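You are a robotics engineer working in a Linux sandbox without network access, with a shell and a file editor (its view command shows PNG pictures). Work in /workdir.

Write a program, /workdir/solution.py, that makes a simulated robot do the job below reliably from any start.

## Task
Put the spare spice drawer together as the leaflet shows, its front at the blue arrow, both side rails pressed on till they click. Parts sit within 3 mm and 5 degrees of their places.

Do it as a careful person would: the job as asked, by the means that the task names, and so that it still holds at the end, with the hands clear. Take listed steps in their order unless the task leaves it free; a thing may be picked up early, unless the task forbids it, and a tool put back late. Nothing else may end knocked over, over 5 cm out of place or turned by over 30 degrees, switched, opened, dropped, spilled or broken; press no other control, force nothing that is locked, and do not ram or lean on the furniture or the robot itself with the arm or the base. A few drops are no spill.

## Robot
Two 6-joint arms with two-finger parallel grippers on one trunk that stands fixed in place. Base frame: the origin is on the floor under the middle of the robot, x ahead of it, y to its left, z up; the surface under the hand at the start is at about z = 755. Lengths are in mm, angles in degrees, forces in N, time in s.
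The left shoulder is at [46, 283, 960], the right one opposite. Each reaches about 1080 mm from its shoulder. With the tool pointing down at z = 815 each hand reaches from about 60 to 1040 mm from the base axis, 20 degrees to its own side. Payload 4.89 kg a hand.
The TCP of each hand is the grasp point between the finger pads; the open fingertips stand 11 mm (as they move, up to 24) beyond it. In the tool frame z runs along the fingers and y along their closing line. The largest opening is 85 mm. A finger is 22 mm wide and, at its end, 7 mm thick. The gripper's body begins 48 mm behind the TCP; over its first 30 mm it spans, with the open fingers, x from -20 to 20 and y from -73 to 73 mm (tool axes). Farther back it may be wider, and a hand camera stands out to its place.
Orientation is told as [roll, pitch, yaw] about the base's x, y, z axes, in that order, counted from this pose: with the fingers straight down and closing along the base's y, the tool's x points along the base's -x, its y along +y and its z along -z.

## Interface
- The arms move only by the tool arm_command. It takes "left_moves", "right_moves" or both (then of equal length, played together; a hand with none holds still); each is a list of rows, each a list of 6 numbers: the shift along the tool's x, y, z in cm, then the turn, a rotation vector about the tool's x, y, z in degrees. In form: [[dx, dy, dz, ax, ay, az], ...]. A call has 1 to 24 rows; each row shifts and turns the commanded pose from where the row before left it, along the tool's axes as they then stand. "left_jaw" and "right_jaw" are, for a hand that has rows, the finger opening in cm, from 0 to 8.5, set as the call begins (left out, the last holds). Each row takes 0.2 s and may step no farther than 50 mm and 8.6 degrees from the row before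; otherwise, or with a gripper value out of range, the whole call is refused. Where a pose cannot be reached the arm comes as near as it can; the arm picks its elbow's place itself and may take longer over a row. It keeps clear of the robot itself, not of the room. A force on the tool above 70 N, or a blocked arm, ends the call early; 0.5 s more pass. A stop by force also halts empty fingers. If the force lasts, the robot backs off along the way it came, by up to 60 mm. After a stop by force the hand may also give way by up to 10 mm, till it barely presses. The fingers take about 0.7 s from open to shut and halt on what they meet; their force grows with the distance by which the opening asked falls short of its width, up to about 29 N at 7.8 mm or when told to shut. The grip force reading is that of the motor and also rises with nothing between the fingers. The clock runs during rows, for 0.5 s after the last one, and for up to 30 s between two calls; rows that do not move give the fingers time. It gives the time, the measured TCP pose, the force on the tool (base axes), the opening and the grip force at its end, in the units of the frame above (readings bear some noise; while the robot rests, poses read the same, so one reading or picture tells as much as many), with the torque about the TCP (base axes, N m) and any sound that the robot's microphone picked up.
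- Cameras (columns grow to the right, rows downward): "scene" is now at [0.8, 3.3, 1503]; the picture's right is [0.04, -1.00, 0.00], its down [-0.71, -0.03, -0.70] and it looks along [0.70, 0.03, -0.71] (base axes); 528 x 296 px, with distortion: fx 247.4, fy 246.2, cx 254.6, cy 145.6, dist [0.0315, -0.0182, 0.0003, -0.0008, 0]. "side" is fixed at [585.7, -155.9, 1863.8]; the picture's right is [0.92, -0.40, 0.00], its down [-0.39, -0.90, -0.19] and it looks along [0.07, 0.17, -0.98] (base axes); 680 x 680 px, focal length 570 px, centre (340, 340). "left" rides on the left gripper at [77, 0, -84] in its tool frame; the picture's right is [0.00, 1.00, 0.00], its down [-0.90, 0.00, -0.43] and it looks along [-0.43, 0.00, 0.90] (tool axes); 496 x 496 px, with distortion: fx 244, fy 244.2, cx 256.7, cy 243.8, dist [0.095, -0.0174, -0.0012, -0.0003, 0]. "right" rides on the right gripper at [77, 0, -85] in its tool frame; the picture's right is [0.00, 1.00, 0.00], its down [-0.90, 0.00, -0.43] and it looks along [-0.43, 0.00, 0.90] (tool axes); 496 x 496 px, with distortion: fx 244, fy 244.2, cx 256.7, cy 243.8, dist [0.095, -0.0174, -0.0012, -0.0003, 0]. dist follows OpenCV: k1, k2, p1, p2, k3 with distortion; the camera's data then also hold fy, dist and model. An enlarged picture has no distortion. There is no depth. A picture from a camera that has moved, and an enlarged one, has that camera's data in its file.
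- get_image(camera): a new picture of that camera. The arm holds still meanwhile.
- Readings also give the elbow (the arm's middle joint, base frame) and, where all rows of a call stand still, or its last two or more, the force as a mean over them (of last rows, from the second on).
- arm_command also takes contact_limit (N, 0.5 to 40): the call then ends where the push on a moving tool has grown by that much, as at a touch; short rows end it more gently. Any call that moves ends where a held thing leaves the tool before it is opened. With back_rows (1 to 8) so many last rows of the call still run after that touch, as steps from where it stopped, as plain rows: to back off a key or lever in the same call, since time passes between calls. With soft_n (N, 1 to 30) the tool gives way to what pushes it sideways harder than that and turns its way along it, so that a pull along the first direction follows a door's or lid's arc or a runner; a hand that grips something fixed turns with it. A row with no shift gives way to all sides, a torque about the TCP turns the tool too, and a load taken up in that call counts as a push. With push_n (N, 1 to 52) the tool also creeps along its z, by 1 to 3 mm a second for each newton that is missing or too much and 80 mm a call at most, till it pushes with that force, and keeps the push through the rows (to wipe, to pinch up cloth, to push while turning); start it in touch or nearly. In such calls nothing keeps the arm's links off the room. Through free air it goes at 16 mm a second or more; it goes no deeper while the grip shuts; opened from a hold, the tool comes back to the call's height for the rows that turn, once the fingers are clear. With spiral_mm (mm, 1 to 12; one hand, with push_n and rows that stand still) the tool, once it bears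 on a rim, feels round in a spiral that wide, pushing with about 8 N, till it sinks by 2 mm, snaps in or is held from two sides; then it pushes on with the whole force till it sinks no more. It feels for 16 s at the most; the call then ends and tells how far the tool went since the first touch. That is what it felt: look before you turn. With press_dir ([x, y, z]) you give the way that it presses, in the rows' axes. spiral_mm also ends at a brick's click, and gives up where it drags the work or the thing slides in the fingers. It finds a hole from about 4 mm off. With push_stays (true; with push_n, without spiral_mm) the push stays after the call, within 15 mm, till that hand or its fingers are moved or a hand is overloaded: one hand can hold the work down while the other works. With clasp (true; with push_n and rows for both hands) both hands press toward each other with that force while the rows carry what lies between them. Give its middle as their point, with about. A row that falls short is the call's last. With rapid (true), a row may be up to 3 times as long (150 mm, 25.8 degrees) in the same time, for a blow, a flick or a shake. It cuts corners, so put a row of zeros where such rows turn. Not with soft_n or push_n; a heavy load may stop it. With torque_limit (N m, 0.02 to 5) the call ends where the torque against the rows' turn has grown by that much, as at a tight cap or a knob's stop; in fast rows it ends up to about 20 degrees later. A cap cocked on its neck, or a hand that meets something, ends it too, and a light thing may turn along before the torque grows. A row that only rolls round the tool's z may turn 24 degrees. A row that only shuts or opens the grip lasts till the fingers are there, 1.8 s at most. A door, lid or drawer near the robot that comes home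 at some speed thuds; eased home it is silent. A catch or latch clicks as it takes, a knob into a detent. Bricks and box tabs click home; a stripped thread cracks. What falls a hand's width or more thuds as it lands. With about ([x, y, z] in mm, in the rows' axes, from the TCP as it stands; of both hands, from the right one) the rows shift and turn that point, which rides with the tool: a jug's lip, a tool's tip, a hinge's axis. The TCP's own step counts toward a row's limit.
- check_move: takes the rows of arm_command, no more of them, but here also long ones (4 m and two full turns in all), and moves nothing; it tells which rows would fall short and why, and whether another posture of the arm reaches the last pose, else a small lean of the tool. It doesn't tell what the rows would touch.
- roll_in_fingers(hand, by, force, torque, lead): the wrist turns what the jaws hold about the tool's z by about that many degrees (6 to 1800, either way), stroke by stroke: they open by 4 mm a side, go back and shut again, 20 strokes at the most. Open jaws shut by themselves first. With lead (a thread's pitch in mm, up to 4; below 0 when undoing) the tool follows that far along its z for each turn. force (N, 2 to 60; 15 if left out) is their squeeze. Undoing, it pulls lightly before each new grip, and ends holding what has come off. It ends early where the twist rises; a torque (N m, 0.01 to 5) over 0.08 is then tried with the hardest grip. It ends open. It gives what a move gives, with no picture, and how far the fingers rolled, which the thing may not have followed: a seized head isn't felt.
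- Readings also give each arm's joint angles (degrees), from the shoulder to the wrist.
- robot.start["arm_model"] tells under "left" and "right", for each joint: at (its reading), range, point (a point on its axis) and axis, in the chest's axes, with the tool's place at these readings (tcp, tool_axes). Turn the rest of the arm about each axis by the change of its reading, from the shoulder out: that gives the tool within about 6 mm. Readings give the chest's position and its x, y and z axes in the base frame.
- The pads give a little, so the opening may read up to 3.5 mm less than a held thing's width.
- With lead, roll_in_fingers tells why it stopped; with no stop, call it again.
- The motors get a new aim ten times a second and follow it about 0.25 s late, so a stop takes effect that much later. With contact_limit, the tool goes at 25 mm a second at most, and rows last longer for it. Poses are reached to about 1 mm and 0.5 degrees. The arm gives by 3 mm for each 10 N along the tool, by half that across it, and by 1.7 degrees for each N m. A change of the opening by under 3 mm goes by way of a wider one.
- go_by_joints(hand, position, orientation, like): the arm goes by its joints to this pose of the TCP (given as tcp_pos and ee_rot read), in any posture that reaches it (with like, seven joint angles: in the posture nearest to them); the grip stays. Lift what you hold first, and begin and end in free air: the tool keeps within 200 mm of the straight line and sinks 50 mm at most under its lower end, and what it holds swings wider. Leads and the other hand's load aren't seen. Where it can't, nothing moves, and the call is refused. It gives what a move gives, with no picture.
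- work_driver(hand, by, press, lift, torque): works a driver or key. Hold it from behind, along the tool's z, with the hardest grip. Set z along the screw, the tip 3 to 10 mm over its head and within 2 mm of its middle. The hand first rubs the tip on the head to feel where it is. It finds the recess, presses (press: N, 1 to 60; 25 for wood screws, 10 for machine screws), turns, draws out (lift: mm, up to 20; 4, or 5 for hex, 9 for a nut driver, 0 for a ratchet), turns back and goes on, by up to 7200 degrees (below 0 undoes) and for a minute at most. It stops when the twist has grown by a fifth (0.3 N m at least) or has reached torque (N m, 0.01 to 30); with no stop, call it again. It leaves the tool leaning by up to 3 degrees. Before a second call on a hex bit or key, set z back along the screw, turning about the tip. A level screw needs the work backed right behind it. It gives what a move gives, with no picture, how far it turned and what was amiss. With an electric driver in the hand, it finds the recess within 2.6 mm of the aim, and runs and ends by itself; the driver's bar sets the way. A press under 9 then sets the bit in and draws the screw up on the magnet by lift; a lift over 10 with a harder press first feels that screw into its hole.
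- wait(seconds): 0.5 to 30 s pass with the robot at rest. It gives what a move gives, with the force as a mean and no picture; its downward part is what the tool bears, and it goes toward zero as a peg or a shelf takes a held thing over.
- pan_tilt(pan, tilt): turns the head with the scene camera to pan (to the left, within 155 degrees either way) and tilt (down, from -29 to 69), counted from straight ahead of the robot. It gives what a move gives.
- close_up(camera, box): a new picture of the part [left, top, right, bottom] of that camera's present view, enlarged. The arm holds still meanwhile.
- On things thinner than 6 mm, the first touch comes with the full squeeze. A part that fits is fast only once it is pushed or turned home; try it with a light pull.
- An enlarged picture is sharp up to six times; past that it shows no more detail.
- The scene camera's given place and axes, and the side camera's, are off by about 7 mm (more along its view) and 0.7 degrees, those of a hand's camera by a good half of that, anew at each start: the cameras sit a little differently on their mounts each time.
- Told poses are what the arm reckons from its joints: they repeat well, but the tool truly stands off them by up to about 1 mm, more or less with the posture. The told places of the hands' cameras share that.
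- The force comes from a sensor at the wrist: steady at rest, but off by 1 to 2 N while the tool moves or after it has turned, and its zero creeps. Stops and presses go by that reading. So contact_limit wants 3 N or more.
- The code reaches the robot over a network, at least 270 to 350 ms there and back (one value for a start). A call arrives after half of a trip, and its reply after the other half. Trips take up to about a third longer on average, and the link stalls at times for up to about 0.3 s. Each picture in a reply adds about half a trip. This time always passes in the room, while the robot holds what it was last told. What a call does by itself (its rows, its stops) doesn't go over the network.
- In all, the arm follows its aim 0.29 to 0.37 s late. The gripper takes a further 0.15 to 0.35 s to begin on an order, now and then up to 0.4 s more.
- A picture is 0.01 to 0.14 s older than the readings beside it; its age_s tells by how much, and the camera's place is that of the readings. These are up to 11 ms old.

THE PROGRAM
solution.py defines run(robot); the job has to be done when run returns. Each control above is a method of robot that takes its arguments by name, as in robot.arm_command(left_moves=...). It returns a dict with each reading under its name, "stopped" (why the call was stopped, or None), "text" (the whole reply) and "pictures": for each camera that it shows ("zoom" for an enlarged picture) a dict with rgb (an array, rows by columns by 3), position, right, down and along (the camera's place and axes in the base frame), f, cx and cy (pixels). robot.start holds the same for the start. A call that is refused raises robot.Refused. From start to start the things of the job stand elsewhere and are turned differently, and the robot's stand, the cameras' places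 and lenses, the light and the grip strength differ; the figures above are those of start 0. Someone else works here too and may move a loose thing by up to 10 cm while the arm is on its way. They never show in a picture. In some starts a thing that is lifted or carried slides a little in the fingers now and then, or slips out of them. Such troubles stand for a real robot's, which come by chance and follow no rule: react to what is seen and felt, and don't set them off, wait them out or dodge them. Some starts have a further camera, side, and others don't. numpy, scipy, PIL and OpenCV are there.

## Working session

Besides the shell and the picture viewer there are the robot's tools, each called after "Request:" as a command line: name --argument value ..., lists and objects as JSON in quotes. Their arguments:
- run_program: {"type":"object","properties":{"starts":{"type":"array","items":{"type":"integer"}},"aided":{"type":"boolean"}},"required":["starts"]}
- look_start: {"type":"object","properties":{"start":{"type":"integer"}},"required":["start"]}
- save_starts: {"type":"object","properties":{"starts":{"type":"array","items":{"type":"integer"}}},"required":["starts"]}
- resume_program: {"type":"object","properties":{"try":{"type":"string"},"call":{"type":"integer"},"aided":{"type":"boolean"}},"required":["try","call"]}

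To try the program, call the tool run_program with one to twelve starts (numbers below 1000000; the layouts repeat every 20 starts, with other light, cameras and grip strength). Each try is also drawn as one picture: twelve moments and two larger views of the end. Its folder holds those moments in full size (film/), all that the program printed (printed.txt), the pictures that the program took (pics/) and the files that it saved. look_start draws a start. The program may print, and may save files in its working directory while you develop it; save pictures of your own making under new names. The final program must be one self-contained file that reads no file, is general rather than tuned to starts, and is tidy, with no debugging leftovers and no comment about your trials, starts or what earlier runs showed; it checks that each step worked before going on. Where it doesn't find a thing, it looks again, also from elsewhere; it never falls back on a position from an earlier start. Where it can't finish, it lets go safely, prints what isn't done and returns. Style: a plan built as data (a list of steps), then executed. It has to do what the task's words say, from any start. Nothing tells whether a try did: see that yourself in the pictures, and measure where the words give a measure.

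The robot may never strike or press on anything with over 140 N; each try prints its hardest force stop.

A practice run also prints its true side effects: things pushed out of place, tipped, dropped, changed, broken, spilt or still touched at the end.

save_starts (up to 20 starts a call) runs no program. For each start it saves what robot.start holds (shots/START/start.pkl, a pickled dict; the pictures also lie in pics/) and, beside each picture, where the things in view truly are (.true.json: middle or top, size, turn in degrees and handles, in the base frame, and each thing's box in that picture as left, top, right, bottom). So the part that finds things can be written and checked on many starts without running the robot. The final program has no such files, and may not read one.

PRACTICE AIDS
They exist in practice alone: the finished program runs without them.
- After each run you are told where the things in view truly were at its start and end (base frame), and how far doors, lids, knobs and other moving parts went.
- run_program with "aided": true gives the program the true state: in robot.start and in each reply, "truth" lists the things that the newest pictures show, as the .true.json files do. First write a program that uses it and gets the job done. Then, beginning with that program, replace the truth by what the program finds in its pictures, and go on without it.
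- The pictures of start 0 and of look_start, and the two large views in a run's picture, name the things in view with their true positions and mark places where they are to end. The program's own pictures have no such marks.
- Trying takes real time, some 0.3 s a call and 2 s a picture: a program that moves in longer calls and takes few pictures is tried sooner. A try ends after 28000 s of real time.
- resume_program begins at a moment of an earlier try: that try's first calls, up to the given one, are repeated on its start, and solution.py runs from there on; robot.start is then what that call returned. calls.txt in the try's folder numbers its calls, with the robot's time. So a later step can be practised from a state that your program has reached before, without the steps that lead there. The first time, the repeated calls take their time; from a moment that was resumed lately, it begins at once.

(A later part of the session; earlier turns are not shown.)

```bash
cd /workdir; cat src/a_geom.py src/b_models.py
```

```text
"""Assembles the spice drawer: back, front, dividers, side rails, handle and label clip.

Every part has a small solid model.  The models are matched to the edges in the pictures of the
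head and hand cameras, first to find the parts and then to line each held part up with its seat.
Lengths are in mm, angles in degrees, poses are 4x4 matrices in the robot's base frame.
"""
import itertools
import re
from collections import Counter, namedtuple
from contextlib import suppress
from functools import cached_property, lru_cache

import cv2
import numpy as np
from scipy.linalg import eigvalsh
from scipy.spatial import ConvexHull, cKDTree
from scipy.spatial.transform import Rotation

# ---------------------------------------------------------------------------------- poses


def pose(x=0.0, y=0.0, z=0.0, roll=0.0, pitch=0.0, yaw=0.0):
    T = np.eye(4)
    T[:3, :3] = Rotation.from_euler("xyz", [roll, pitch, yaw], degrees=True).as_matrix()
    T[:3, 3] = x, y, z
    return T


def from_twist(twist):
    """Pose(s) from a shift and a rotation vector."""
    twist = np.asarray(twist, float)
    T = np.zeros(twist.shape[:-1] + (4, 4))
    T[..., :3, :3] = Rotation.from_rotvec(twist[..., 3:], degrees=True).as_matrix()
    T[..., :3, 3] = twist[..., :3]
    T[..., 3, 3] = 1
    return T


def to_twist(T):
    return np.r_[T[:3, 3], Rotation.from_matrix(T[:3, :3]).as_rotvec(degrees=True)]


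inv = np.linalg.inv
norm = np.linalg.norm


def apply(T, points):
    return np.asarray(points) @ T[:3, :3].T + T[:3, 3]


def unit(v):
    return v / (norm(v, axis=-1, keepdims=True) + 1e-12)


def angle_between(a, b):
    return np.degrees(np.arccos(np.clip(a @ b, -1, 1)))


def shifted(T, shift):
    T = T.copy()
    T[:3, 3] += shift
    return T


def axes_pose(position, z, x):
    """The pose with that z axis and an x axis as near to x as can be."""
    T = np.eye(4)
    z = unit(z)
    x = unit(x - z * (x @ z))
    T[:3] = np.array([x, np.cross(z, x), z, position]).T
    return T


def gap(A, B):
    """Distance and angle between two poses."""
    twist = to_twist(inv(A) @ B)
    return norm(twist[:3]), norm(twist[3:])


class Frame:
    """A pose that rides on another one.  Its anchor, if any, is the value told by the robot."""

    def __init__(self, local, parent=None, anchor=None):
        self.local, self.parent, self.anchor = local, parent, anchor

    @property
    def world(self):
        return self.local if self.parent is None else self.parent.world @ self.local

    def chain(self):
        return [self] + (self.parent.chain() if self.parent else [])

    def put(self, world, parent=None):
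        self.local = world if parent is None else inv(parent.world) @ world
        self.parent = parent


# ---------------------------------------------------------------------------------- solid models

Box = namedtuple("Box", "x y z colour")
Rod = namedtuple("Rod", "start end radius colour")
Edge = namedtuple("Edge", "points tangents normals radii")
SAMPLE_STEP = 3.0
SIDES = (-1, 1)
X, Y, Z = np.eye(3)


def line(a, b, normals=np.zeros(3), radius=0.0):
    """A straight edge between faces with these normals, or one side of a rod of that radius."""
    a, b = np.array(a, float), np.array(b, float)
    count = max(2, int(round(norm(b - a) / SAMPLE_STEP)))
    t = (np.arange(count)[:, None] + 0.7) / (count + 0.4)
    return Edge(a + t * (b - a), np.tile(unit(b - a), (count, 1)),
                np.broadcast_to(normals, (count, 2, 3)), np.full(count, radius))


def circle(centre, axis, radius, count=12):
    u = unit(np.cross(axis, [0.48, 0.6, 0.64]))
    t = np.linspace(0, 2 * np.pi, count, endpoint=False)[:, None]
    out = np.cos(t) * u + np.sin(t) * np.cross(axis, u)
    return Edge(centre + radius * out, np.cross(axis, out), np.stack([out, 0 * out + axis], 1), np.zeros(count))


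def spread_over(count, most):
    """At most so many evenly spread indices."""
    return np.linspace(0, count - 1, min(count, most)).astype(int)


class Shape:
    """A union of boxes and rods, with marks (holes, print) as further edges."""

    def __init__(self, boxes=(), rods=(), marks=()):
        self.boxes, self.marks = list(boxes), list(marks)
        self.rods = [Rod(np.array(r.start, float), np.array(r.end, float), *r[2:]) for r in rods]
        spans = np.sort(np.array([b[:3] for b in self.boxes], float).reshape(-1, 3, 2))
        self.low, self.high = spans[..., 0], spans[..., 1]
        self.colours = {piece.colour for piece in self.boxes + self.rods}

    @cached_property
    def corners(self):
        """Points that span the shape."""
        points = [list(itertools.product(*b[:3])) for b in self.boxes]
        points += [circle(end, unit(r.end - r.start), r.radius, 8).points for r in self.rods for end in r[:2]]
        return np.vstack(points)

    @cached_property
    def bounds(self):
        return np.array([self.corners.min(0), self.corners.max(0)])

    @cached_property
    def edges(self):
        """Samples of all that can show as an edge, and the number of each sample's edge."""
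        edges = self._box_edges() + self.marks
        for start, end, radius, _ in self.rods:
            axis = unit(end - start)
            edges += [circle(start, -axis, radius), circle(end, axis, radius)]
            edges += [line(start, end, radius=radius * s) for s in SIDES]
        numbers = np.repeat(np.arange(len(edges)), [len(e.points) for e in edges])
        return Edge(*map(np.concatenate, zip(*edges))), numbers

    def _box_edges(self):
        """The boxes' edges, but for stretches that are buried or lie flush in a face."""
        edges = []
        colours = np.array([b.colour for b in self.boxes] + [""])
        for low, high in zip(self.low, self.high):
            for axis, i, j in itertools.product(range(3), (0, 1), (0, 1)):
                u, v, w = np.roll(np.eye(3), -axis, axis=0)
                start = low + (i * v + j * w) * (high - low)
                edge = line(start, start + u * (high - low), [SIDES[i] * v, SIDES[j] * w])
                around = edge.points[:, None, None] + 0.1 * np.array([v + w, v - w, w - v, -v - w])[:, None]
                inside = ((around > self.low) & (around < self.high)).all(-1)
                fill = colours[np.where(inside.any(-1), inside.argmax(-1), -1)]
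                keep = np.array([(f == "").sum() % 2 == 1 or len(set(f)) > 2 for f in fill])
                edges.append(Edge(*(field[keep] for field in edge)))
        return edges

    @cached_property
    def skin(self):
        """Points spread over the surface, with their normals and colours."""
        rng = np.random.default_rng(0)
        samples = []
        for low, high, box in zip(self.low, self.high, self.boxes):
            for axis, side in itertools.product(range(3), (0, 1)):
                places = rng.uniform(0.1, 0.9, (int(np.prod(np.delete(high - low, axis)) / 40), 3))
                places[:, axis] = side
                points, normal = low + places * (high - low), SIDES[side] * np.eye(3)[axis]
                samples += [(p, normal, box.colour) for p in points[self.distance(points + 0.1 * normal) > 0]]
        for start, end, _, colour in self.rods:
            samples += [(p, np.zeros(3), colour) for p in line(start, end).points]
        return [np.array(field) for field in zip(*samples)]

    @cached_property
    def spheres(self):
        """Centres and radii of spheres that fill the shape."""
        spheres = []
        for low, high in zip(self.low, self.high):
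            radius = min(high - low) / 2
            counts = np.ceil((high - low - 2 * radius) / max(1.3 * radius, 7)).astype(int) + 1
            grid = [np.linspace(a + radius, b - radius, n) for a, b, n in zip(low, high, counts)]
            spheres += [(*p, radius) for p in itertools.product(*grid)]
            spheres += [(*p, 0) for p in itertools.product(*zip(low, high))]
        for start, end, radius, _ in self.rods:
            length = norm(end - start)
            if length < radius:
                spheres += [(*p, 0) for p in circle((start + end) / 2, unit(end - start), radius).points]
                continue
            inset = unit(end - start) * min(radius, length / 2)
            spheres += [(*p, radius) for p in np.linspace(start + inset, end - inset, int(length / radius))]
        spheres = np.array(spheres)
        return spheres[:, :3], spheres[:, 3]

    def outline(self, eye):
        """Points, tangents and edge numbers of the edges that face eye."""
        edge, numbers = self.edges
        sight = eye - edge.points
        facing = (edge.normals * sight[:, None]).sum(2).max(1) >= 0
        points = edge.points + unit(np.cross(sight, edge.tangents)) * edge.radii[:, None]
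        return points[facing], edge.tangents[facing], numbers[facing]

    def distance(self, points):
        """From each point to the surface; below zero inside."""
        out = np.maximum(self.low - points[:, None], points[:, None] - self.high)
        nearest = (norm(out.clip(min=0), axis=2) + out.max(2).clip(max=0)).min(1, initial=np.inf)
        for start, end, radius, _ in self.rods:
            axis = unit(end - start)
            along = (points - start) @ axis
            out = np.c_[norm(points - start - np.outer(along, axis), axis=1) - radius,
                        np.maximum(-along, along - norm(end - start))]
            nearest = np.minimum(nearest, norm(out.clip(min=0), axis=1) + out.max(1).clip(max=0))
        return nearest

    def cast(self, eye, rays, grow):
        """How far along each ray from eye it first meets the shape, grown by so much."""
        rays = rays + 1e-9
        first = np.full(len(rays), np.inf)
        inverse = np.ascontiguousarray(1 / rays.T)
        for low, high in zip(self.low, self.high):
            a, b = (low - grow - eye)[:, None] * inverse, (high + grow - eye)[:, None] * inverse
            enter, leave = np.minimum(a, b).max(0), np.maximum(a, b).min(0)
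            first = np.where((enter > 0) & (enter < np.minimum(leave, first)), enter, first)
        for start, end, radius, _ in self.rods:
            axis, off = unit(end - start), eye - start
            rise = rays @ axis + 1e-9
            a, b = (-grow - off @ axis) / rise, (norm(end - start) + grow - off @ axis) / rise
            flat, off = rays - np.outer(rise, axis), off - axis * (off @ axis)
            square = np.einsum("ij,ij->i", flat, flat) + 1e-9
            middle = -(flat @ off) / square
            half = np.sqrt((middle ** 2 - (off @ off - (radius + grow) ** 2) / square).clip(min=0))
            enter, leave = np.maximum(np.minimum(a, b), middle - half), np.minimum(np.maximum(a, b), middle + half)
            first = np.where((enter > 0) & (enter < np.minimum(leave, first)), enter, first)
        return first


class Body(Frame):
    """A shape at a pose; the pose is None while the thing has not been found."""

    def __init__(self, name, shape, local=None, parent=None):
        super().__init__(local, parent)
        self.name, self.shape, self.last_seen = name, shape, None

    def lose(self, near):
        self.local, self.parent, self.last_seen = None, None, near

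    @property
    def corners(self):
        return apply(self.world, self.shape.corners)

    @property
    def middle(self):
        return apply(self.world, self.shape.bounds.mean(0))

    def cast(self, eye, rays, grow):
        T = self.world
        return self.shape.cast(apply(inv(T), eye), rays @ T[:3, :3], grow)

    def gaps(self, centres, radii):
        """The gaps to these spheres; lower bounds of them where they are wide."""
        local = apply(inv(self.world), centres)
        low, high = self.shape.bounds
        gaps = norm(np.maximum(low - local, local - high).clip(min=0), axis=1) - radii
        near = gaps < 60
        if near.any():
            gaps[near] = self.shape.distance(local[near]) - radii[near]
        return gaps


def even(half):
    return -half, half


def base_shape():
    """The base: x runs from its front to its back, z is up.  The parts' axes follow suit."""
    boxes = [Box(even(100), even(98), (0, 8), "white")]
    for s in SIDES:
        boxes += [Box(even(100), (98 * s, 110 * s), (0, 58), "dark"),
                  Box((-94, 100), (110 * s, 117 * s), (20.5, 39), "metal")]
        for x, half in ((-90, 4.5), (-43, 3), (0, 3), (43, 3), (90, 4.5)):
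            boxes += [Box((x + t * half, x + t * (half + 4)), (93 * s, 98 * s), (8, 54), "dark") for t in SIDES]
    return Shape(boxes, marks=[circle(np.array([60 * t, 104 * s, 58]), Z, 3.5) for s in SIDES for t in SIDES])


def back_shape():
    ribs = [Box((-9, -4), (3 * s, 7 * s), (0, 46), "white") for s in SIDES]
    return Shape([Box(even(4), even(97.5), (0, 58), "white")] + ribs)


def front_shape():
    face = (-27, -11)
    boxes = [Box(even(4), even(97.5), (0, 48), "dark"), Box((-11, -4), even(88), (0, 48), "black"),
             Box(face, even(25), (-7, 80), "white")]
    for s in SIDES:
        boxes.append(Box((4, 9), (3 * s, 7 * s), (0, 46), "dark"))
        boxes += [Box(face, (a * s, b * s), (-7, top), "white")
                  for a, b, top in ((25, 59.5, 84), (59.5, 68.5, 62), (68.5, 122, 84))]
    return Shape(boxes)


def lengthwise_shape():
    stops = [-85.5, -46, -40, -3, 3, 40, 46, 85.5]
    return Shape([Box(even(2.5), stops[i:i + 2], (0, 22.5 if i % 2 else 46), "blue") for i in range(7)])


def cross_shape():
    halves = [Box(even(2.5), (3 * s, 97.5 * s), (0, 46), "yellow") for s in SIDES]
    return Shape([Box(even(2.5), even(3), (23.5, 46), "yellow")] + halves)


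def rail_shape():
    rods = [Rod((0, -84.5, 0), (0, 84.5, 0), 6, "metal")]
    for s in SIDES:
        rods += [Rod((0, 60 * s, top), (0, 60 * s, foot), radius, "metal")
                 for top, foot, radius in ((0, -20, 5.2), (-19, -28.7, 3))]
    return Shape(rods=rods)


def handle_shape():
    rods = [Rod((0, -84.5, 0), (0, 84.5, 0), 6, "metal")]
    for s in SIDES:
        rods += [Rod((start, 64 * s, 0), (end, 64 * s, 0), radius, "metal")
                 for start, end, radius in ((0, 27, 5), (26, 28, 9), (27, 49, 4), (48, 50, 9))]
    return Shape(rods=rods)


def clip_shape():
    legs = [Box((8.5 * s, 11.5 * s), even(23), (0, 18), "red") for s in SIDES]
    labels = [Box((11.5 * s, 11.7 * s), even(20), (4, 16.5), "label") for s in SIDES]
    return Shape([Box(even(11.5), even(23), (18, 22), "red")] + labels + legs)


def panel_rack_shape():
    grooves = [(-110, 3.3), (-55, 3.3), (0, 3.3), (55, 3.3), (108, 7.3)]
    stops = [-135] + [x + half * s for x, half in grooves for s in SIDES] + [135]
    return Shape([Box(stops[i:i + 2], even(75), (0, 6 if i % 2 else 14), "wood") for i in range(11)])


def fittings_rack_shape():
    return Shape([Box((-135, -39), even(85), (0, 17), "wood"), Box((-39, 135), even(85), (0, 13), "wood"),
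                  Box((22.3, 38.3), even(85), (13, 47), "wood")])


def leaflet_shape():
    rows = [line((0, -201, z), (0, 201, z), -X) for z in (5.5, 93, 181, 268)]
    columns = [line((0, 100.5 * i, 93), (0, 100.5 * i, 268), -X) for i in range(-2, 3)]
    return Shape([Box((0, 2), even(210), (0, 300), "white")], marks=rows + columns)


def fingertip(opening):
    """How far the fingertips stand beyond the TCP at that opening."""
    return np.sqrt(57.5 ** 2 - (opening / 2 - 5.65) ** 2) - 33


@lru_cache(maxsize=None)
def gripper_shape(opening):
    half, tip = opening / 2, fingertip(opening)
    boxes = [Box(even(19), even(38), (-100, -48), "dark")]
    rods = [Rod((0, 0, -90), (0, 0, -200), 39, "dark")]
    for s in SIDES:
        boxes += [Box(even(11), (half * s, (half + 7) * s), (tip - 37.5, tip), "dark"),
                  Box(even(7.5), ((half + 7) * s, (half + 14) * s), (tip - 42, tip - 5), "dark"),
                  Box(even(13.5), ((half + 2) * s, (half + 31) * s), (tip - 57, tip - 40), "dark")]
        for t in SIDES:
            rods += [Rod((13 * t, 13 * s, -77), (13 * t, (half + 7.5) * s, tip - 37), 7, "dark"),
                     Rod((7 * t, 60 * s, tip - 100), (7 * t, (half + 25.5) * s, tip - 46), 8, "dark")]
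    return Shape(boxes, rods)


CAMERA_HOUSING = Shape([Box((64, 98), even(16), (-112, -80), "dark"), Box((36, 70), even(8), (-120, -100), "dark")])
```

```bash
cd /workdir; cat src/e_parts.py src/h_hold.py
```

```text
# ---------------------------------------------------------------------------------- the parts

# A grip: the tool's pose in the part's frame, the part's width between the pads, and how poor it is.
Grip = namedtuple("Grip", "tool width cost")
# A kind of part: its model and grips, the middle of its top, the turns that leave it the same, whether it
# is gripped by a round bar, and a turn after which it only looks the same from some sides.
Kind = namedtuple("Kind", "shape grips top alike round twin", defaults=(None,))
# A part: its rack and place there, what it goes on and where, how far it slides down to get there,
# and whether it clicks.
Item = namedtuple("Item", "name kind rack slot host seat travel clicks", defaults=(False,))
ONE_WAY, END_FOR_END, UPSIDE_DOWN = [pose()], [pose(), pose(yaw=180)], [pose(), pose(roll=180)]
LEANS = (0, -12, 12, -24, 24, -36, 36, -48, 48)


def grips_at(point, approach, closing, width, depth, cost):
    """Grips whose fingertips reach so far past a point of the surface, at every lean about the closing line."""
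    grips = []
    for flip, lean in itertools.product(SIDES, LEANS):
        T = axes_pose(point + approach * depth / 2, approach, flip * np.cross(closing, approach)) @ pose(pitch=lean)
        bite = (depth / 2 - 10 * abs(np.sin(np.radians(lean)))) / np.cos(np.radians(lean))
        grips.append(Grip(T @ pose(z=bite - fingertip(width)), width, cost + abs(lean) * 4 / max(depth, 4)))
    return grips


def block_grips(spans, closing, depths, places, cost=0):
    """Grips across a block: from its ends, and from its long sides at these places along it."""
    middle, size = np.mean(spans, 1), np.ptp(spans, 1)
    grips = []
    for approach, (rank, depth) in itertools.product((X, Y, Z, -X, -Y, -Z), enumerate(depths)):
        if approach @ closing == 0:
            for y in (0,) if approach[1] else sorted({s * place for place in places for s in SIDES}):
                point = middle - approach * size / 2 + Y * y
                grips += grips_at(point, approach, closing, size @ closing, depth, cost + 12 * rank + abs(point[1]) / 2)
    return grips


def divider_grips(half):
    spans = even(2.5), even(half), (0, 46)
    return block_grips(spans, X, (28, 14), (0, 22, 62)) + block_grips(spans, Z, (12, 4.2, 3), (22, 62), 10)


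def back_grips():
    spans = even(4), even(97.5), (0, 58)
    return (grips_at(np.array([-2.5, 0, 58]), -Z, X, 13, 32, 0) + block_grips(spans, X, (28, 14), (26, 62))
            + block_grips(spans, Z, (14, 7, 5), (26, 62), 10))


def front_grips():
    return (block_grips(((-27, -11), even(122), (-7, 80)), X, (27, 14), (0, 43, 85))
            + block_grips(((-11, 4), even(88), (0, 48)), Z, (12,), (0, 43, 70), 10))


def bar_grips():
    return block_grips((even(6), even(84.5), even(6)), X, (22, 16, 11, 9.5), (0, 20, 38))


def clip_grips():
    spans = even(11.5), even(23), (0, 22)
    return (block_grips(spans, X, (18, 10), (0, 12)) + block_grips(spans, Y, (18, 10), (0,), 5)
            + block_grips(spans, Z, (18, 10), (0, 12), 10))


BACK = Kind(back_shape(), back_grips(), (0, 0, 58), ONE_WAY, False, pose(z=58, roll=180))
FRONT = Kind(front_shape(), front_grips(), (-19, 0, 80), ONE_WAY, False)
LENGTHWISE = Kind(lengthwise_shape(), divider_grips(85.5), (0, 0, 46), END_FOR_END, False)
CROSS = Kind(cross_shape(), divider_grips(97.5), (0, 0, 46), END_FOR_END, False)
RAIL = Kind(rail_shape(), bar_grips(), (0, 0, 6), END_FOR_END, True)
HANDLE = Kind(handle_shape(), bar_grips(), (0, 0, 6), UPSIDE_DOWN, True)
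CLIP = Kind(clip_shape(), clip_grips(), (0, 0, 22), END_FOR_END, False)

# The parts in the leaflet's order.
ITEMS = {item.name: item for item in [
    Item("back panel", BACK, "panel rack", pose(110.5, 0, 6), "base", pose(90, 0, 8), 50),
    Item("drawer front", FRONT, "fittings rack", pose(115.5, 0, 13), "base", pose(-90.2, 0, 8), 57),
    Item("lengthwise divider", LENGTHWISE, "panel rack", pose(55, 0, 6), "base", pose(0, 0, 8, yaw=90), 58),
    Item("rear cross divider", CROSS, "panel rack", pose(-110, 0, 6), "base", pose(43, 0, 8), 50),
    Item("middle cross divider", CROSS, "panel rack", pose(-55, 0, 6), "base", pose(0, 0, 8), 50),
    Item("front cross divider", CROSS, "panel rack", pose(0, 0, 6), "base", pose(-43, 0, 8), 50),
    Item("left side rail", RAIL, "fittings rack", pose(-115, 0, 37), "base", pose(0, 104, 78, yaw=90), 9, True),
    Item("right side rail", RAIL, "fittings rack", pose(-65, 0, 37), "base", pose(0, -104, 78, yaw=90), 9, True),
    Item("bar handle", HANDLE, "fittings rack", pose(-7.5, 0, 37, pitch=-4), "drawer front", pose(-57, 0, 65.5), 27),
    Item("label clip", CLIP, None, None, "drawer front", pose(-19, 0, 62), 22),
]}
LEAFLET_STANCE = pose(z=5, pitch=30)
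BLUE_ARROW = np.array([-64.0, -48.0, 8.0])      # on the base's floor, next to the front


# ---------------------------------------------------------------------------------- choosing holds

# A hold: the arm, the tool's pose in the part's frame, the part's width between the pads, and how
# much wider the fingers stand before and after.
Hold = namedtuple("Hold", "arm tool width gape")
APPROACH = 55       # the hand comes to a part, and leaves it, over so far along the fingers
RELEASE = 8         # the fingers open by so much to let go


def cheapest(options, surcharge):
    """Of (cost, option) pairs, the option that costs least with its surcharge; None if all are endless."""
    best, least = None, np.inf
    for cost, option in sorted(options, key=lambda pair: pair[0]):
        if cost + 5 >= least:
            break
        cost += surcharge(option)
        if cost < least:
            best, least = option, cost
    return best


def present_hold(arm):
    return Hold(arm, inv(arm.held.local), arm.width, RELEASE)


def hands_fit(given, taken):
    """Whether two hands can hold a part together, and come and go."""
    return all(apart(hand_bodies(Frame(given.tool @ pose(z=-a)), given.width + given.gape),
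                     hand_bodies(Frame(taken.tool @ pose(z=-b)), taken.width + taken.gape)) > 4
               for a, b in ((0, 0), (25, 0), (0, 25)))


class Planner(Lookout):
    """Works out how parts can be held and where they can be put."""

    def seats(self, item):
        return [self.things[item.host].world @ item.seat @ turn for turn in item.kind.alike]

    def holds(self, kind, poses):
        """Costs and holds whose fingers point down well enough at all these poses of a part."""
        level = np.degrees(np.arctan2(poses[-1][2, 0], poses[-1][2, 2]))
        turns = [pose(pitch=level + turn) for turn in (0, -15, 15, -30, 30)] if kind.round else ONE_WAY
        for grip, turn in itertools.product(kind.grips, turns):
            tilts = [angle_between((T @ turn @ grip.tool)[:3, 2], -Z) for T in poses]
            if max(tilts) < 55:
                for arm, gape in itertools.product(self.arms, (18, 9)):
                    yield grip.cost + sum(tilts) / 2 - gape, Hold(arm, turn @ grip.tool, grip.width, gape)

    def strain(self, hold, part, T, gape):
        """How awkward it is to take or leave the part at pose T with that hold; endless if it can't be done."""
        arm, tool, carried = hold.arm, T @ hold.tool, self.carried(part.shape, T) @ hold.tool
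        postures = [arm.posture(place) for place in (tool, tool @ pose(z=-APPROACH), carried)]
        spare, room = min(posture.spare for posture in postures), np.inf
        for place, extra in ((tool, gape), (tool, 0), (tool @ pose(z=-25), gape), (shifted(tool, 25 * Z), 0)):
            if spare < 0 or room < 0.5:
                return np.inf
            room = min(room, self.clearance(arm.bodies(place, hold.width + extra), part))
        if room < 0.5 or apart(hand_bodies(Frame(tool), hold.width + 6), [Body("part", part.shape, T)]) < 0:
            return np.inf
        return (abs(postures[0].roll) / 25 + max(0, 40 - spare) / 4 + 6 * max(0, 5 - room)
                + max(0, -arm.side * tool[1, 3]) / 10)

    def pick_strain(self, hold, part):
        return self.strain(hold, part, part.world, hold.gape)

    def pick_hold(self, item):
        """The best hold to pick the part up with."""
        part = self.things[item.name]
        return cheapest(self.holds(item.kind, [part.world]), lambda hold: self.pick_strain(hold, part))

    def direct_hold(self, item):
        """The best hold that serves both to pick the part up and to seat it."""
        part = self.things[item.name]
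        options = [(cost, (hold, seat)) for seat in self.seats(item)
                   for cost, hold in self.holds(item.kind, [part.world, seat])]
        best = cheapest(options, lambda o: self.pick_strain(o[0], part) + self.strain(o[0], part, o[1], RELEASE))
        return best and best[0]

    def release_pose(self, item, hold):
        """The seat that suits the hold, and how far above it the fingers have to let the part slide on."""
        part = self.things[item.name]
        options = [(3 * height, (seat, height)) for seat in self.seats(item)
                   for height in range(0, max(1, item.travel - 19), 10)]
        return cheapest(options, lambda o: self.strain(hold, part, shifted(o[0], Z * o[1]), RELEASE))

    def way_out(self, part):
        """The shift that frees the part from under other things, so that it can be lifted."""
        others = [thing for thing in self.scene if thing not in [part, self.leaflet] + self.racks]
        sideways = [pose(yaw=yaw)[:3, 0] * length + 3 * Z for length in (10, 25, 50) for yaw in range(0, 360, 45)]
        for shift in [0 * Z] + sideways:
            freed = shifted(part.world, shift)
            poses = straight(part.world, freed, 4) + straight(freed, self.carried(part.shape, freed), 4)
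            if all(apart([Body("part", part.shape, T)], others) > -2 for T in poses):
                return shift
        raise Trouble("the %s is held down by other things" % part.name)

    def free_spots(self, part, avoid=()):
        """Costs and points of the table between the things on it; the more room, the cheaper."""
        feet = np.vstack([thing.corners for thing in [self.base, self.leaflet] + self.racks])
        hull = ConvexHull(feet[feet[:, 2] < self.level + 20, :2]).equations
        spots = grid_poses(np.arange(450, 950, 20), np.arange(-400, 500, 20), [0], self.table.local)[:, :3, 3]
        room = np.min([thing.gaps(spots, np.zeros(len(spots))) for thing in self.scene + list(avoid)
                       if thing is not part], 0)
        inside = (spots[:, :2] @ hull[:, :2].T + hull[:, 2]).max(1) < -15
        costs = 2 * (80 - room).clip(min=0) + norm(spots - [600, 0, self.level], axis=1) / 10
        return sorted(zip(costs[inside], spots[inside]), key=lambda pair: pair[0])

    def free_place(self, arm, avoid=()):
        """The best pose on the table for the held part."""
        part, hold = arm.held, present_hold(arm)
        others = [thing for thing in self.scene if thing is not part] + list(avoid)
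        resting = shifted(part.world, -np.r_[part.middle[:2], part.corners[:, 2].min()])
        options = [(cost + abs(yaw) / 10, pose(*spot, yaw=yaw) @ resting)
                   for cost, spot in self.free_spots(part, avoid) for yaw in range(-90, 91, 30)]

        def surcharge(T):
            room = min(apart([Body("part", part.shape, shifted(T, Z * z))], others) for z in (0, 40))
            return np.inf if room < 8 else max(0, 40 - room) + self.strain(hold, part, T, RELEASE)

        place = cheapest(options, surcharge)
        if place is None:
            raise Trouble("there is no room to put the %s down" % part.name)
        return place

    def meeting(self, part, given, taken):
        """A pose of the part over the free table at which both hands can hold it, or None."""
        left, right = (hold.tool for hold in sorted((given, taken), key=lambda hold: -hold.arm.side))
        fork = axes_pose((left + right)[:3, 3] / 2, (left + right)[:3, 2], (right - left)[:3, 2])
        options = [(cost + rise / 4 + abs(yaw) / 4 - pitch / 4,
                    shifted(self.carried(part.shape, pose(*spot, pitch=pitch, yaw=yaw) @ axes_pose(0 * Z, -Z, Y) @ inv(fork)), Z * rise))
                   for cost, spot in self.free_spots(part)[:100:20]
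                   for rise, pitch, yaw in itertools.product((10, 80), (0, -30), (0, -30, 30))]

        def surcharge(T):
            tools = [(hold.arm, T @ hold.tool @ pose(z=-back)) for back in (0, APPROACH) for hold in (given, taken)]
            if min(arm.posture(tool).spare for arm, tool in tools) < 10:
                return np.inf
            bodies = [arm.bodies(tool, 60) for arm, tool in tools]
            room = min(self.clearance(sum(bodies, []), part), apart(bodies[0][:1], bodies[1]), apart(bodies[1][:1], bodies[0]))
            return np.inf if room < 20 else 0

        return cheapest(options, surcharge)

    def relay(self, item, firsts, strain):
        """The best of the first holds, a hold of the other hand that seats the part, and where they meet."""
        part = self.things[item.name]
        firsts = [(cost + strain(hold), hold) for cost, hold in firsts]
        lasts = [(cost + self.strain(hold, part, seat, RELEASE), hold) for seat in self.seats(item)
                 for cost, hold in self.holds(item.kind, [seat]) if hold.gape > 9]
        firsts, lasts = ([pair for pair in pairs if pair[0] < np.inf] for pairs in (firsts, lasts))
        pairs = [(a + b, given, taken) for (a, given), (b, taken) in itertools.product(firsts, lasts)
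                 if given.arm is not taken.arm and -0.7 < given.tool[:3, 2] @ taken.tool[:3, 2] < 0.85]
        for _, given, taken in sorted(pairs, key=lambda pair: pair[0])[:5000]:
            if hands_fit(given, taken):
                T = self.meeting(part, given, taken)
                if T is not None:
                    return given, taken, T
        return None, None, None
```

```bash
cd /workdir; cat src/i_work.py src/z_dev.py
```

```text
# ---------------------------------------------------------------------------------- the work

HOVER = 7           # a part is lined up so far above its first touch
BASE_SPREAD = (2, 2, 0.1, 0.02, 0.02, 1)
ATTEMPTS = 8


class Assembly(Planner):
    """Takes the parts and puts them together."""

    def __init__(self, robot):
        super().__init__(robot)
        self.clicked = set()

    # ---- checking

    def offset(self, item):
        """How far the middle of the part is from its place, and by what angle the part is turned."""
        part = self.things[item.name]
        seat = min(self.seats(item), key=lambda seat: gap(seat, part.world)[1])
        turn = to_twist(inv(seat) @ part.world)[3:] * [1, 0.4 if item.kind.round else 1, 1]
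        return part.middle - apply(seat, part.shape.bounds.mean(0)), norm(turn)

    def is_at(self, item, height=0):
        """Whether the part is in its seat, or so far above it."""
        shift, angle = self.offset(item)
        return norm(shift - Z * height) < 2.6 and angle < 3.5

    def sits_high(self, item):
        """Whether the part is in its guides, so that a push from above can bring it home."""
        shift, angle = self.offset(item)
        return norm(shift[:2]) < 2.6 and angle < 6 and -2.6 < shift[2] < item.travel - 4

    def listen(self, item):
        """Keeps track, by the sounds, of which parts have clicked and still hold."""
        for sound in self.sounds:
            if sound == "snap" and item.clicks:
                self.clicked.add(item.name)
            elif sound == "pop":
                self.clicked = self.clicked - {item.name} if item.name in self.clicked else set()
        self.sounds.clear()

    def watch(self, item, seat):
        """Measures where the base is, and where the part is in the fingers."""
        arm, part = self.holder, self.things[item.name]
        views = self.shoot(np.r_[part.corners, apply(seat, part.shape.corners)], 25)
        if not self.see_in_hand(arm, views):
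            raise Trouble("the %s is not seen in the fingers" % part.name)
        if not self.confirm(self.base, views):
            raise Trouble("the base is not where it was")
        self.refine(views, {self.things[item.host]: (0.5, 0.5, 0.2, 0.1, 0.5, 0.3), self.base: BASE_SPREAD,
                            part: 2 * ANY_WAY})
        note("watch", part, views, self.scene, match(views, part, self.scene), to_twist(inv(seat) @ part.world))

    # ---- handling

    def post_watcher(self, arm, tool, target):
        """Sets the other hand to watch the target, out of the way of the arm that works at the pose tool."""
        other = self.other(arm)
        busy = arm.bodies() + arm.bodies(tool)
        with suppress(Blocked):
            self.travel(other, self.viewpoint(other, target, -70 * other.side, 42, 340, busy), 85)

    def grip(self, hold, part):
        """Goes in to the part from close by and shuts the fingers on it."""
        arm = hold.arm
        tool = arm.aim_for(part.world @ hold.tool)
        if max(gap(arm.aim, tool @ pose(z=-APPROACH))) > 15:
            raise Trouble("the %s does not lie as it seemed to" % part.name)
        arm.go(tool @ pose(z=-40), jaw=hold.width + hold.gape)
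        if arm.feel(tool, 8) > 3:
            raise Trouble("the fingers met something on their way to the %s" % part.name)
        arm.set_jaw(0)
        if not -3.5 < arm.width - hold.width < 2:
            arm.set_jaw(max(arm.width, hold.width) + hold.gape)
            raise Trouble("the fingers did not close on the %s as they should" % part.name)
        self.other(arm).held, arm.held = None, part
        part.local, part.parent = inv(hold.tool), arm.tool

    def let_go(self, arm):
        """Opens the fingers and draws the hand back."""
        if arm.held:
            arm.held.put(arm.held.world)
            arm.held = None
        arm.set_jaw(arm.width + RELEASE)
        arm.go(arm.aim @ pose(z=-APPROACH))

    def pick_up(self, item, hold):
        if hold is None:
            raise Trouble("no grip on the %s serves" % item.name)
        arm, part = hold.arm, self.things[item.name]
        note("hold", None, [], [], item.name, arm.name, hold.gape, to_twist(hold.tool))
        self.travel(arm, part.world @ hold.tool @ pose(z=-APPROACH), max(30, hold.width + hold.gape))
        views = self.shoot(part.corners, 20)
        if not self.confirm(part, views):
            raise Trouble("the %s is not where it was" % part.name)
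        self.refine(views, {part: 3 * ANY_WAY})
        shift = self.way_out(part)
        self.grip(hold, part)
        if shift.any():
            arm.feel(shifted(arm.aim, shift), 8)
        self.lift(arm)

    def set_down(self, arm, avoid=()):
        """Puts the held part down on a free place of the table."""
        part, place = arm.held, self.free_place(arm, avoid)
        self.travel(arm, self.carried(part.shape, place) @ inv(part.local))
        arm.feel(shifted(place, -2 * Z) @ inv(part.local), 5)
        self.let_go(arm)

    def hand_over(self, item):
        """Passes the part to the other hand, in a hold that can seat it; failing that, puts it down."""
        giver, part = self.holder, self.things[item.name]
        given, taken, T = self.relay(item, [(0, present_hold(giver))], lambda hold: 0)
        if given is None:
            self.set_down(giver)
            raise Trouble("the %s has to be gripped anew" % part.name)
        note("relay", None, [], [], item.name, giver.name, to_twist(given.tool), to_twist(taken.tool), to_twist(T))
        self.travel(taken.arm, taken.arm.rest)
        self.travel(giver, T @ given.tool)
        self.travel(taken.arm, T @ taken.tool @ pose(z=-APPROACH), max(30, taken.width + taken.gape))
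        views = self.shoot(part.corners, 30)
        if not self.see_in_hand(giver, views):
            raise Trouble("the %s is not seen in the fingers" % part.name)
        self.refine(views, {part: 2 * ANY_WAY})
        if not hands_fit(present_hold(giver), taken):
            raise Trouble("the %s has slid in the fingers" % part.name)
        self.grip(taken, part)
        self.let_go(giver)
        self.travel(giver, giver.rest, 85)

    # ---- seating

    def line_up(self, item, seat, nudge):
        """Brings the held part to just over its seat, by sight; gives the seat as last seen."""
        arm, part = self.holder, self.things[item.name]
        for tolerance in (1.2, 1.2, 1.2, 1.6, 2.0):
            self.watch(item, seat)
            seat = min(self.seats(item), key=lambda T: gap(T, seat)[1])
            hover = shifted(seat @ pose(*nudge), Z * (item.travel + HOVER))
            error = abs(part.corners - apply(hover, part.shape.corners)) * [1, 1, 0.4]
            arm.go(arm.aim_for(hover @ inv(part.local)), 10)
            if error.max() < tolerance:
                return seat
        raise Trouble("the %s does not line up with its seat" % part.name)

    def push_down(self, item, seat, height):
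        """Feels the held part down to that height over its seat; tells whether it got there."""
        arm = self.holder
        stages = [item.travel - 10] if item.kind.round and item.travel > 20 else []
        for stage in stages + [height]:
            beyond = 0 if stage else 2.5 if item.clicks else 1
            short = arm.feel(shifted(arm.aim, Z * (stage - beyond - self.offset(item)[0][2])), 8)
            note("pushed", None, [], [], stage, short, *self.sounds)
            self.listen(item)
            if item.name in self.clicked:
                return True
            self.watch(item, seat)
            if not (self.is_at(item, stage) or short < 6 and self.sits_high(item)):
                return False
        return True

    def insert(self, item):
        """Slides the held part into its seat and lets go, or changes hands if the hold doesn't serve."""
        arm, part = self.holder, self.things[item.name]
        release = self.release_pose(item, present_hold(arm))
        if release is None:
            return self.hand_over(item)
        seat = release[0]
        self.travel(arm, self.carried(part.shape, seat) @ inv(part.local))
        self.post_watcher(arm, seat @ inv(part.local), seat[:3, 3] + 40 * Z)
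        along = 0
        for across in (0, 0, -0.7, 0.7, 0):
            seat = self.line_up(item, seat, (across, along))
            release = self.release_pose(item, present_hold(arm))
            if release is None or gap(release[0], seat)[1] > 90:
                return self.lift(arm)
            above = arm.aim
            if self.push_down(item, seat, release[1]):
                self.let_go(arm)
                return self.see_seated(item, self.shoot(part.corners, 25))
            along = along / 2 - np.clip(15 * part.world[2, 1], -0.5, 0.5)    # away from an end that has caught
            arm.go(shifted(arm.aim, Z * (above - arm.aim)[2, 3]), 8)
        raise Trouble("the %s does not go down into its seat" % part.name)

    def in_guides(self, item, views):
        """Tells whether the part is seen in its seat or on the way down to it, and corrects its pose."""
        part = self.things[item.name]
        self.refine(views, {self.base: BASE_SPREAD})
        seat = min(self.seats(item), key=lambda seat: gap(seat, part.world)[1])
        part.put(seat, self.things[item.host])
        return self.settle(part, views, np.array([shifted(seat, Z * z) for z in range(item.travel)]), 2)

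    def see_seated(self, item, views):
        """Measures where the part has come to rest; looks from other sides too if that isn't its seat."""
        if not (self.in_guides(item, views) and self.is_at(item)):
            if not self.in_guides(item, views + self.look_at(self.things[item.name].middle, 140)):
                self.locate(item.name)
        note("seated", None, [], [], item.name, *self.offset(item))

    def press(self, item):
        """Presses the part home with the shut fingertips."""
        part = self.things[item.name]
        T = min((part.world @ turn for turn in item.kind.alike), key=lambda T: -T[2, 2])
        options = [(grip.cost, Hold(arm, grip.tool, 0, 0))
                   for grip in grips_at(item.kind.top + 5 * Z, -Z, X, 0, 0, 0) for arm in self.arms]
        hold = cheapest(options, lambda hold: self.strain(hold, part, T, 0))
        if hold is None:
            raise Trouble("no hand can press on the %s" % part.name)
        arm, tool = hold.arm, T @ hold.tool
        self.travel(arm, tool @ pose(z=-APPROACH), 0)
        self.post_watcher(arm, tool, part.middle)
        arm.go(shifted(tool, 3 * Z))
        arm.feel(shifted(tool, -Z * (10 + self.offset(item)[0][2])), 14)
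        arm.go(tool @ pose(z=-APPROACH))
        arm.set_jaw(40)
        self.see_seated(item, self.shoot(part.corners, 25))
        if item.clicks and self.offset(item)[0][2] < 1.2:
            self.clicked.add(item.name)

    # ---- the steps

    def mount(self, name):
        """Brings a part home from wherever it is."""
        item, part, presses = ITEMS[name], self.things[name], 0
        for _ in range(8):
            self.listen(item)
            if self.holder:
                self.insert(item)
            elif self.is_at(item) and item.clicks == (name in self.clicked):
                part.put(part.world, self.things[item.host])
                return
            elif self.sits_high(item) and presses < 2:
                presses += 1
                self.press(item)
            else:
                firsts = self.holds(item.kind, [part.world])
                self.pick_up(item, self.direct_hold(item)
                             or self.relay(item, firsts, lambda hold: self.pick_strain(hold, part))[0])
        raise Trouble("the %s does not go home" % name)

    def clear_away(self, name):
        """Moves a part aside if it lies where the drawer's front and handle would cover it."""
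        part, front, handle = self.things[name], ITEMS["drawer front"], ITEMS["bar handle"]
        future = [Body("front", front.kind.shape, self.seats(front)[0]),
                  Body("handle", handle.kind.shape, shifted(self.seats(front)[0] @ handle.seat, -60 * Z))]
        if not self.holder and apart([part], future) < 35:
            self.pick_up(ITEMS[name], self.pick_hold(ITEMS[name]))
        if self.holder:
            self.check_hand()
            self.set_down(self.holder, future)
            if not self.confirm(part, self.shoot(part.corners, 40), 10):
                raise Trouble("the %s is not where it was put" % name)

    def look_over(self, name):
        """Measures all parts of the drawer once more, with the hands clear."""
        self.back_off()
        views = self.look_at(self.things[name].middle, 170)
        if not self.confirm(self.things[name], views):
            raise Trouble("the %s is not where it was" % name)
        for item in ITEMS.values():
            self.see_seated(item, views)

    # ---- recovering

    def locate(self, name):
        """Finds a thing again; a part may also have dropped into its seat or back into its rack."""
        item = ITEMS.get(name)
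        places = [(item.host, item.seat), (item.rack, item.slot)] if item else []
        self.find(self.things[name], [self.things[host].world @ T for host, T in places if host])

    def check_hand(self):
        """Measures how the held part lies in the fingers; puts it down if that can't be seen."""
        arm = self.holder
        if not any(self.see_in_hand(arm, self.look_at(arm.held.middle, 140)) for _ in range(2)):
            self.set_down(arm)
            raise Trouble("the held part could not be made out")

    def take_stock(self, name):
        """Draws the hands back and sees where the base, the thing and what it rests on are now."""
        self.park()
        if self.calibrated:
            supports = self.things[name].chain()[1:]
            for thing in [self.base] + [rack for rack in self.racks if rack in supports]:
                if not self.confirm(thing, self.shoot(thing.corners, 30)):
                    self.locate(thing.name)
            if self.holder:
                self.check_hand()
            elif name in ITEMS:
                self.locate(name)

    def withdraw(self, name=None):
        """Puts down what is still held and takes the hands away."""
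        self.park()
        if self.holder:
            self.set_down(self.holder)
            self.park()

    def carry_out(self, step):
        """Tries a step till it has worked or has failed three times in the same way; tells whether it worked."""
        troubles = Counter()
        while sum(troubles.values()) < ATTEMPTS and 3 not in troubles.values():
            try:
                if troubles and step.thing:
                    self.take_stock(step.thing)
                step.action(self, step.thing)
                return True
            except (Trouble, self.robot.Refused) as trouble:
                print("While trying to %s: %s" % (step.goal, trouble))
                troubles[str(trouble)] += 1
        return False


# ---------------------------------------------------------------------------------- the plan

Step = namedtuple("Step", "goal action thing")
PLAN = [
    Step("find the base and its blue arrow", Assembly.find_base, "base"),
    Step("find the parts on the panel rack", Assembly.inspect_rack, "panel rack"),
    Step("find the parts on the fittings rack", Assembly.inspect_rack, "fittings rack"),
    Step("find the label clip", Assembly.find_clip, "label clip"),
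    Step("keep the label clip within reach", Assembly.clear_away, "label clip"),
    *[Step("fit the " + name, Assembly.mount, name) for name in ITEMS],
    Step("look the drawer over", Assembly.look_over, "base"),
    *[Step("make sure that the %s is still home" % name, Assembly.mount, name) for name in ITEMS],
]


def run(robot):
    job = Assembly(robot)
    left = list(itertools.dropwhile(job.carry_out, PLAN))
    job.carry_out(Step("take the hands away", Assembly.withdraw, None))
    print("Not done: " + "; ".join(step.goal for step in left) if left else "The drawer is put together.")


# ---- development harness (not part of the final program)
import pickle as _pk, time as _tm, traceback as _tb, os as _os, builtins as _bi
np.set_printoptions(precision=2, suppress=True, linewidth=220)
_LOG = {"n": 0, "f": None, "call": 0, "t0": _tm.time(), "dir": "."}
def _fmt(x):
    if isinstance(x, Match): return "M(%.2f %.2f)" % x[:2]
    if isinstance(x, (float, np.floating)): return "%.2f" % x
    if isinstance(x, np.ndarray): return "[" + " ".join("%.2f" % v for v in x.ravel()) + "]"
    return str(x)
def _log(*a):
    if _LOG["f"] is None: _LOG["f"] = open(_LOG["dir"] + "/log.txt", "w")
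    _LOG["f"].write(" ".join(_fmt(x) for x in a) + "\n"); _LOG["f"].flush()
def _rpy(T): return np.r_[T[:3, 3], Rotation.from_matrix(T[:3, :3]).as_euler("xyz", degrees=True)]
def _overlay(view, bodies, scene, name):
    im = (255 * (view.rgb / 255) ** 0.75).astype(np.uint8).copy()
    for t in traces_of([view], bodies, scene, 1.5):
        for p, tr in zip(t.pixels, t.misfit(0.5)[1]):
            cv2.circle(im, tuple(int(x) for x in np.round(p * 16)), 10, (0, 255, 0) if tr > .5 else (255, 0, 0), -1, cv2.LINE_AA, 4)
    if view.camera.name != "scene": im = im[::-1, ::-1].copy()
    cv2.putText(im, name + " " + view.camera.name, (3, 12), cv2.FONT_HERSHEY_PLAIN, 1, (255, 255, 0))
    return np.pad(im, ((0, 496 - im.shape[0]), (0, 0), (0, 0)))
def note(tag, body, views, scene, *a):
    _LOG["n"] += 1
    known = body is not None and all(f.local is not None for f in body.chain())
    _log("#%d" % _LOG["n"], "%ds" % (_tm.time() - _LOG["t0"]), tag, *([body.name, _rpy(body.local)] if known else []), *a)
    if views:
        im = np.hstack([_overlay(v, [body] if known else [], scene, "%d %s" % (_LOG["n"], tag)) for v in views[:5]])
        cv2.imwrite(_LOG["dir"] + "/n%03d.jpg" % _LOG["n"], im[..., ::-1])
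def print(*a):
    _log("PRINT", *a); _bi.print(*a)
class _Spy:
    def __init__(s, robot):
        s.r, s.start, s.Refused, s.known = robot, robot.start, robot.Refused, {}
        s.f = None if type(robot).__name__ == "Replay" else open("replies.pkl", "wb"); s.keep("start", {}, robot.start)
    def keep(s, n, kw, r):
        if s.f:
            r = dict(r); r["pictures"] = {c: {**p, "rgb": cv2.imencode(".png", p["rgb"])[1] if n == "start" else None} for c, p in r.get("pictures", {}).items()}
            _pk.dump((n, kw, r), s.f); s.f.flush()
    def __getattr__(s, n):
        def call(**kw):
            r = getattr(s.r, n)(**kw); _LOG["call"] += 1; s.keep(n, kw, r)
            if n == "arm_command":
                for h in ("left", "right"):
                    if h + "_moves" in kw:
                        extra = [l for l in r["text"].split("\n") if not l.startswith(("left", "right", "chest", "head", "time_s"))]
                        _log("  c%d t%.0f %s n%d" % (_LOG["call"], r["time_s"], h[0].upper(), len(kw[h + "_moves"])), {k.replace(h + "_", ""): np.round(v, 1).tolist() for k, v in kw.items() if "moves" not in k} or "",
                             r[h + "_tcp_pos"], r[h + "_ee_rot"], "F", r[h + "_force"], "w", r[h + "_width"], *extra, *(["STOP", r["stopped"]] if r["stopped"] and r["stopped"] not in " ".join(extra) else []))
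            for t in r.get("truth", []):
                key = np.r_[t["centre"], t["yaw"], t["tilt"]]
                old = s.known.setdefault(t["name"], [])
                if not any(norm(key - o) < 2.5 for o in old):
                    if len(old) >= {"cross divider": 3, "side rail": 2}.get(t["name"], 1): _log("      truth", t["name"], t["centre"], t["yaw"], t["tilt"])
                    old.append(key)
            return r
        return call
def _dump(job, body, views, **more):
    _LOG["cases"] = _LOG.get("cases", 0) + 1
    if _LOG["cases"] > 40 and not _LOG.get("all"): return
    names = {id(t): n for n, t in job.things.items()}
    things = {n: (t.world, names.get(id(t.parent))) for n, t in job.things.items() if t in job.scene}
    vs = [dict(png=cv2.imencode(".png", v.rgb.astype(np.uint8))[1], f=v.f, centre=v.centre, world=v.world, name=v.camera.name, white=v.camera.white,
               blinds=[(b.name, b.world, [tuple(x) for x in b.shape.boxes], [tuple(x) for x in b.shape.rods]) for b in v.blinds]) for v in views]
    _pk.dump(dict(body=body.name, level=job.level, things=things, views=vs, **more), open(_LOG["dir"] + "/case%03d_%s.pkl" % (_LOG["n"] + 1, more["tag"]), "wb"))
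def _wrap():
    discover, confirm, in_hand = Lookout.discover, Lookout.confirm, Lookout.see_in_hand
    def d(s, body, views, spot):
        _dump(s, body, views, tag="discover", spot=spot); return discover(s, body, views, spot)
    def c(s, body, views, *a):
        r = confirm(s, body, views, *a)
        if not r or _LOG.get("all"): _dump(s, body, views, tag="confirm", args=a)
        return r
    def h(s, arm, views):
        before = arm.held.local; r = in_hand(s, arm, views); after = arm.held.local
        if not r or gap(before, after)[0] > 4 or _LOG.get("all"):
            arm.held.local = before; _dump(s, arm.held, views, tag="hand", tool=arm.tool.world, result=arm.tool.world @ after if r else None); arm.held.local = after
        return r
    Lookout.discover, Lookout.confirm, Lookout.see_in_hand = d, c, h
_wrap()
_RESUME = None
def _states():
    stock = Assembly.take_stock
    def t(s, name):
        names = {id(t): n for n, t in s.things.items()}
        st = dict(things={n: (t.local, names.get(id(t.parent)), t.last_seen) for n, t in s.things.items()}, level=s.level, clicked=s.clicked,
                  cams=[(c.mount.local, c.white) for c in s.cameras], held=[a.held and a.held.name for a in s.arms], aims=[a.aim for a in s.arms], name=name,
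                  start={**s.robot.start, "truth": [], "pictures": {c: {**p, "rgb": np.zeros(p["rgb"].shape[:2] + (0,))} for c, p in s.robot.start["pictures"].items()}})
        _pk.dump(st, open(_LOG["dir"] + "/state%03d.pkl" % _LOG["call"], "wb"))
        return stock(s, name)
    Assembly.take_stock = t
def _restore(robot, st, cls=None):
    now, robot.start = robot.start, st["start"]; s = (cls or Assembly)(robot)
    for n, (local, parent, seen) in st["things"].items(): t = s.things[n]; t.local, t.parent, t.last_seen = local, s.things.get(parent), seen
    s.table.local, s.clicked, s.calibrated = pose(z=st["level"]), st["clicked"], True
    for c, (m, w) in zip(s.cameras, st["cams"]): c.mount.local, c.white = m, w
    for a, h, aim in zip(s.arms, st["held"], st["aims"]): a.held = s.things.get(h); a._read(now); a.aim = aim
    return s
def _resume(robot):
    import base64, zlib
    sts = _pk.loads(zlib.decompress(base64.b64decode(_RESUME)))
    st = min(sts, key=lambda st: sum(norm(T[:3, 3] - robot.start[h + "_tcp_pos"]) for T, h in zip(st["aims"], ("left", "right"))))
    s = _restore(robot, st)
    if "_experiment" in globals(): return _experiment(s)
    print("resumed:", s.carry_out(Step("fit", Assembly.mount, st["name"])), s.carry_out(Step("withdraw", Assembly.withdraw, None)))
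_CHAOS = 0
def _chaos(robot):
    rng = np.random.default_rng(int(abs(sum(robot.start["left_tcp_pos"]) * 10)) + int(abs(sum(robot.start["pictures"]["scene"]["position"])) * 100) + _CHAOS)
    todo = {n: (int(rng.random() > 0.15), rng.random()) for n, p in zip(ITEMS, (.25, .25, .3, .15, .15, .15, .3, .3, .5, .6)) if rng.random() < p}
    _log("CHAOS", todo); follow, count = Arm.follow, {}
    def f(s, poses, **kw):
        if s.held and s.held.name in todo and len(poses) > 2 and "contact_limit" not in kw:
            n = s.held.name; count[n] = count.get(n, -1) + 1
            if count[n] == todo[n][0]:
                k = int(todo.pop(n)[1] * (len(poses) - 1)); _log("CHAOS drop", n, k, len(poses))
                if k: follow(s, poses[:k], pause=0)
                follow(s, poses[k:k + 4], jaw=s.width + 25, pause=2)
                return follow(s, poses[k + 4:k + 6], jaw=0, pause=6)
        return follow(s, poses, **kw)
    Arm.follow = f
_run = run
def run(robot):
    if _CHAOS: _chaos(robot)
    _states()
    try: (_resume if _RESUME else _run)(_Spy(robot))
    except Exception: _log(_tb.format_exc()); _bi.print(_tb.format_exc()[-70:])
    _log("END %ds" % (_tm.time() - _LOG["t0"]))
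```

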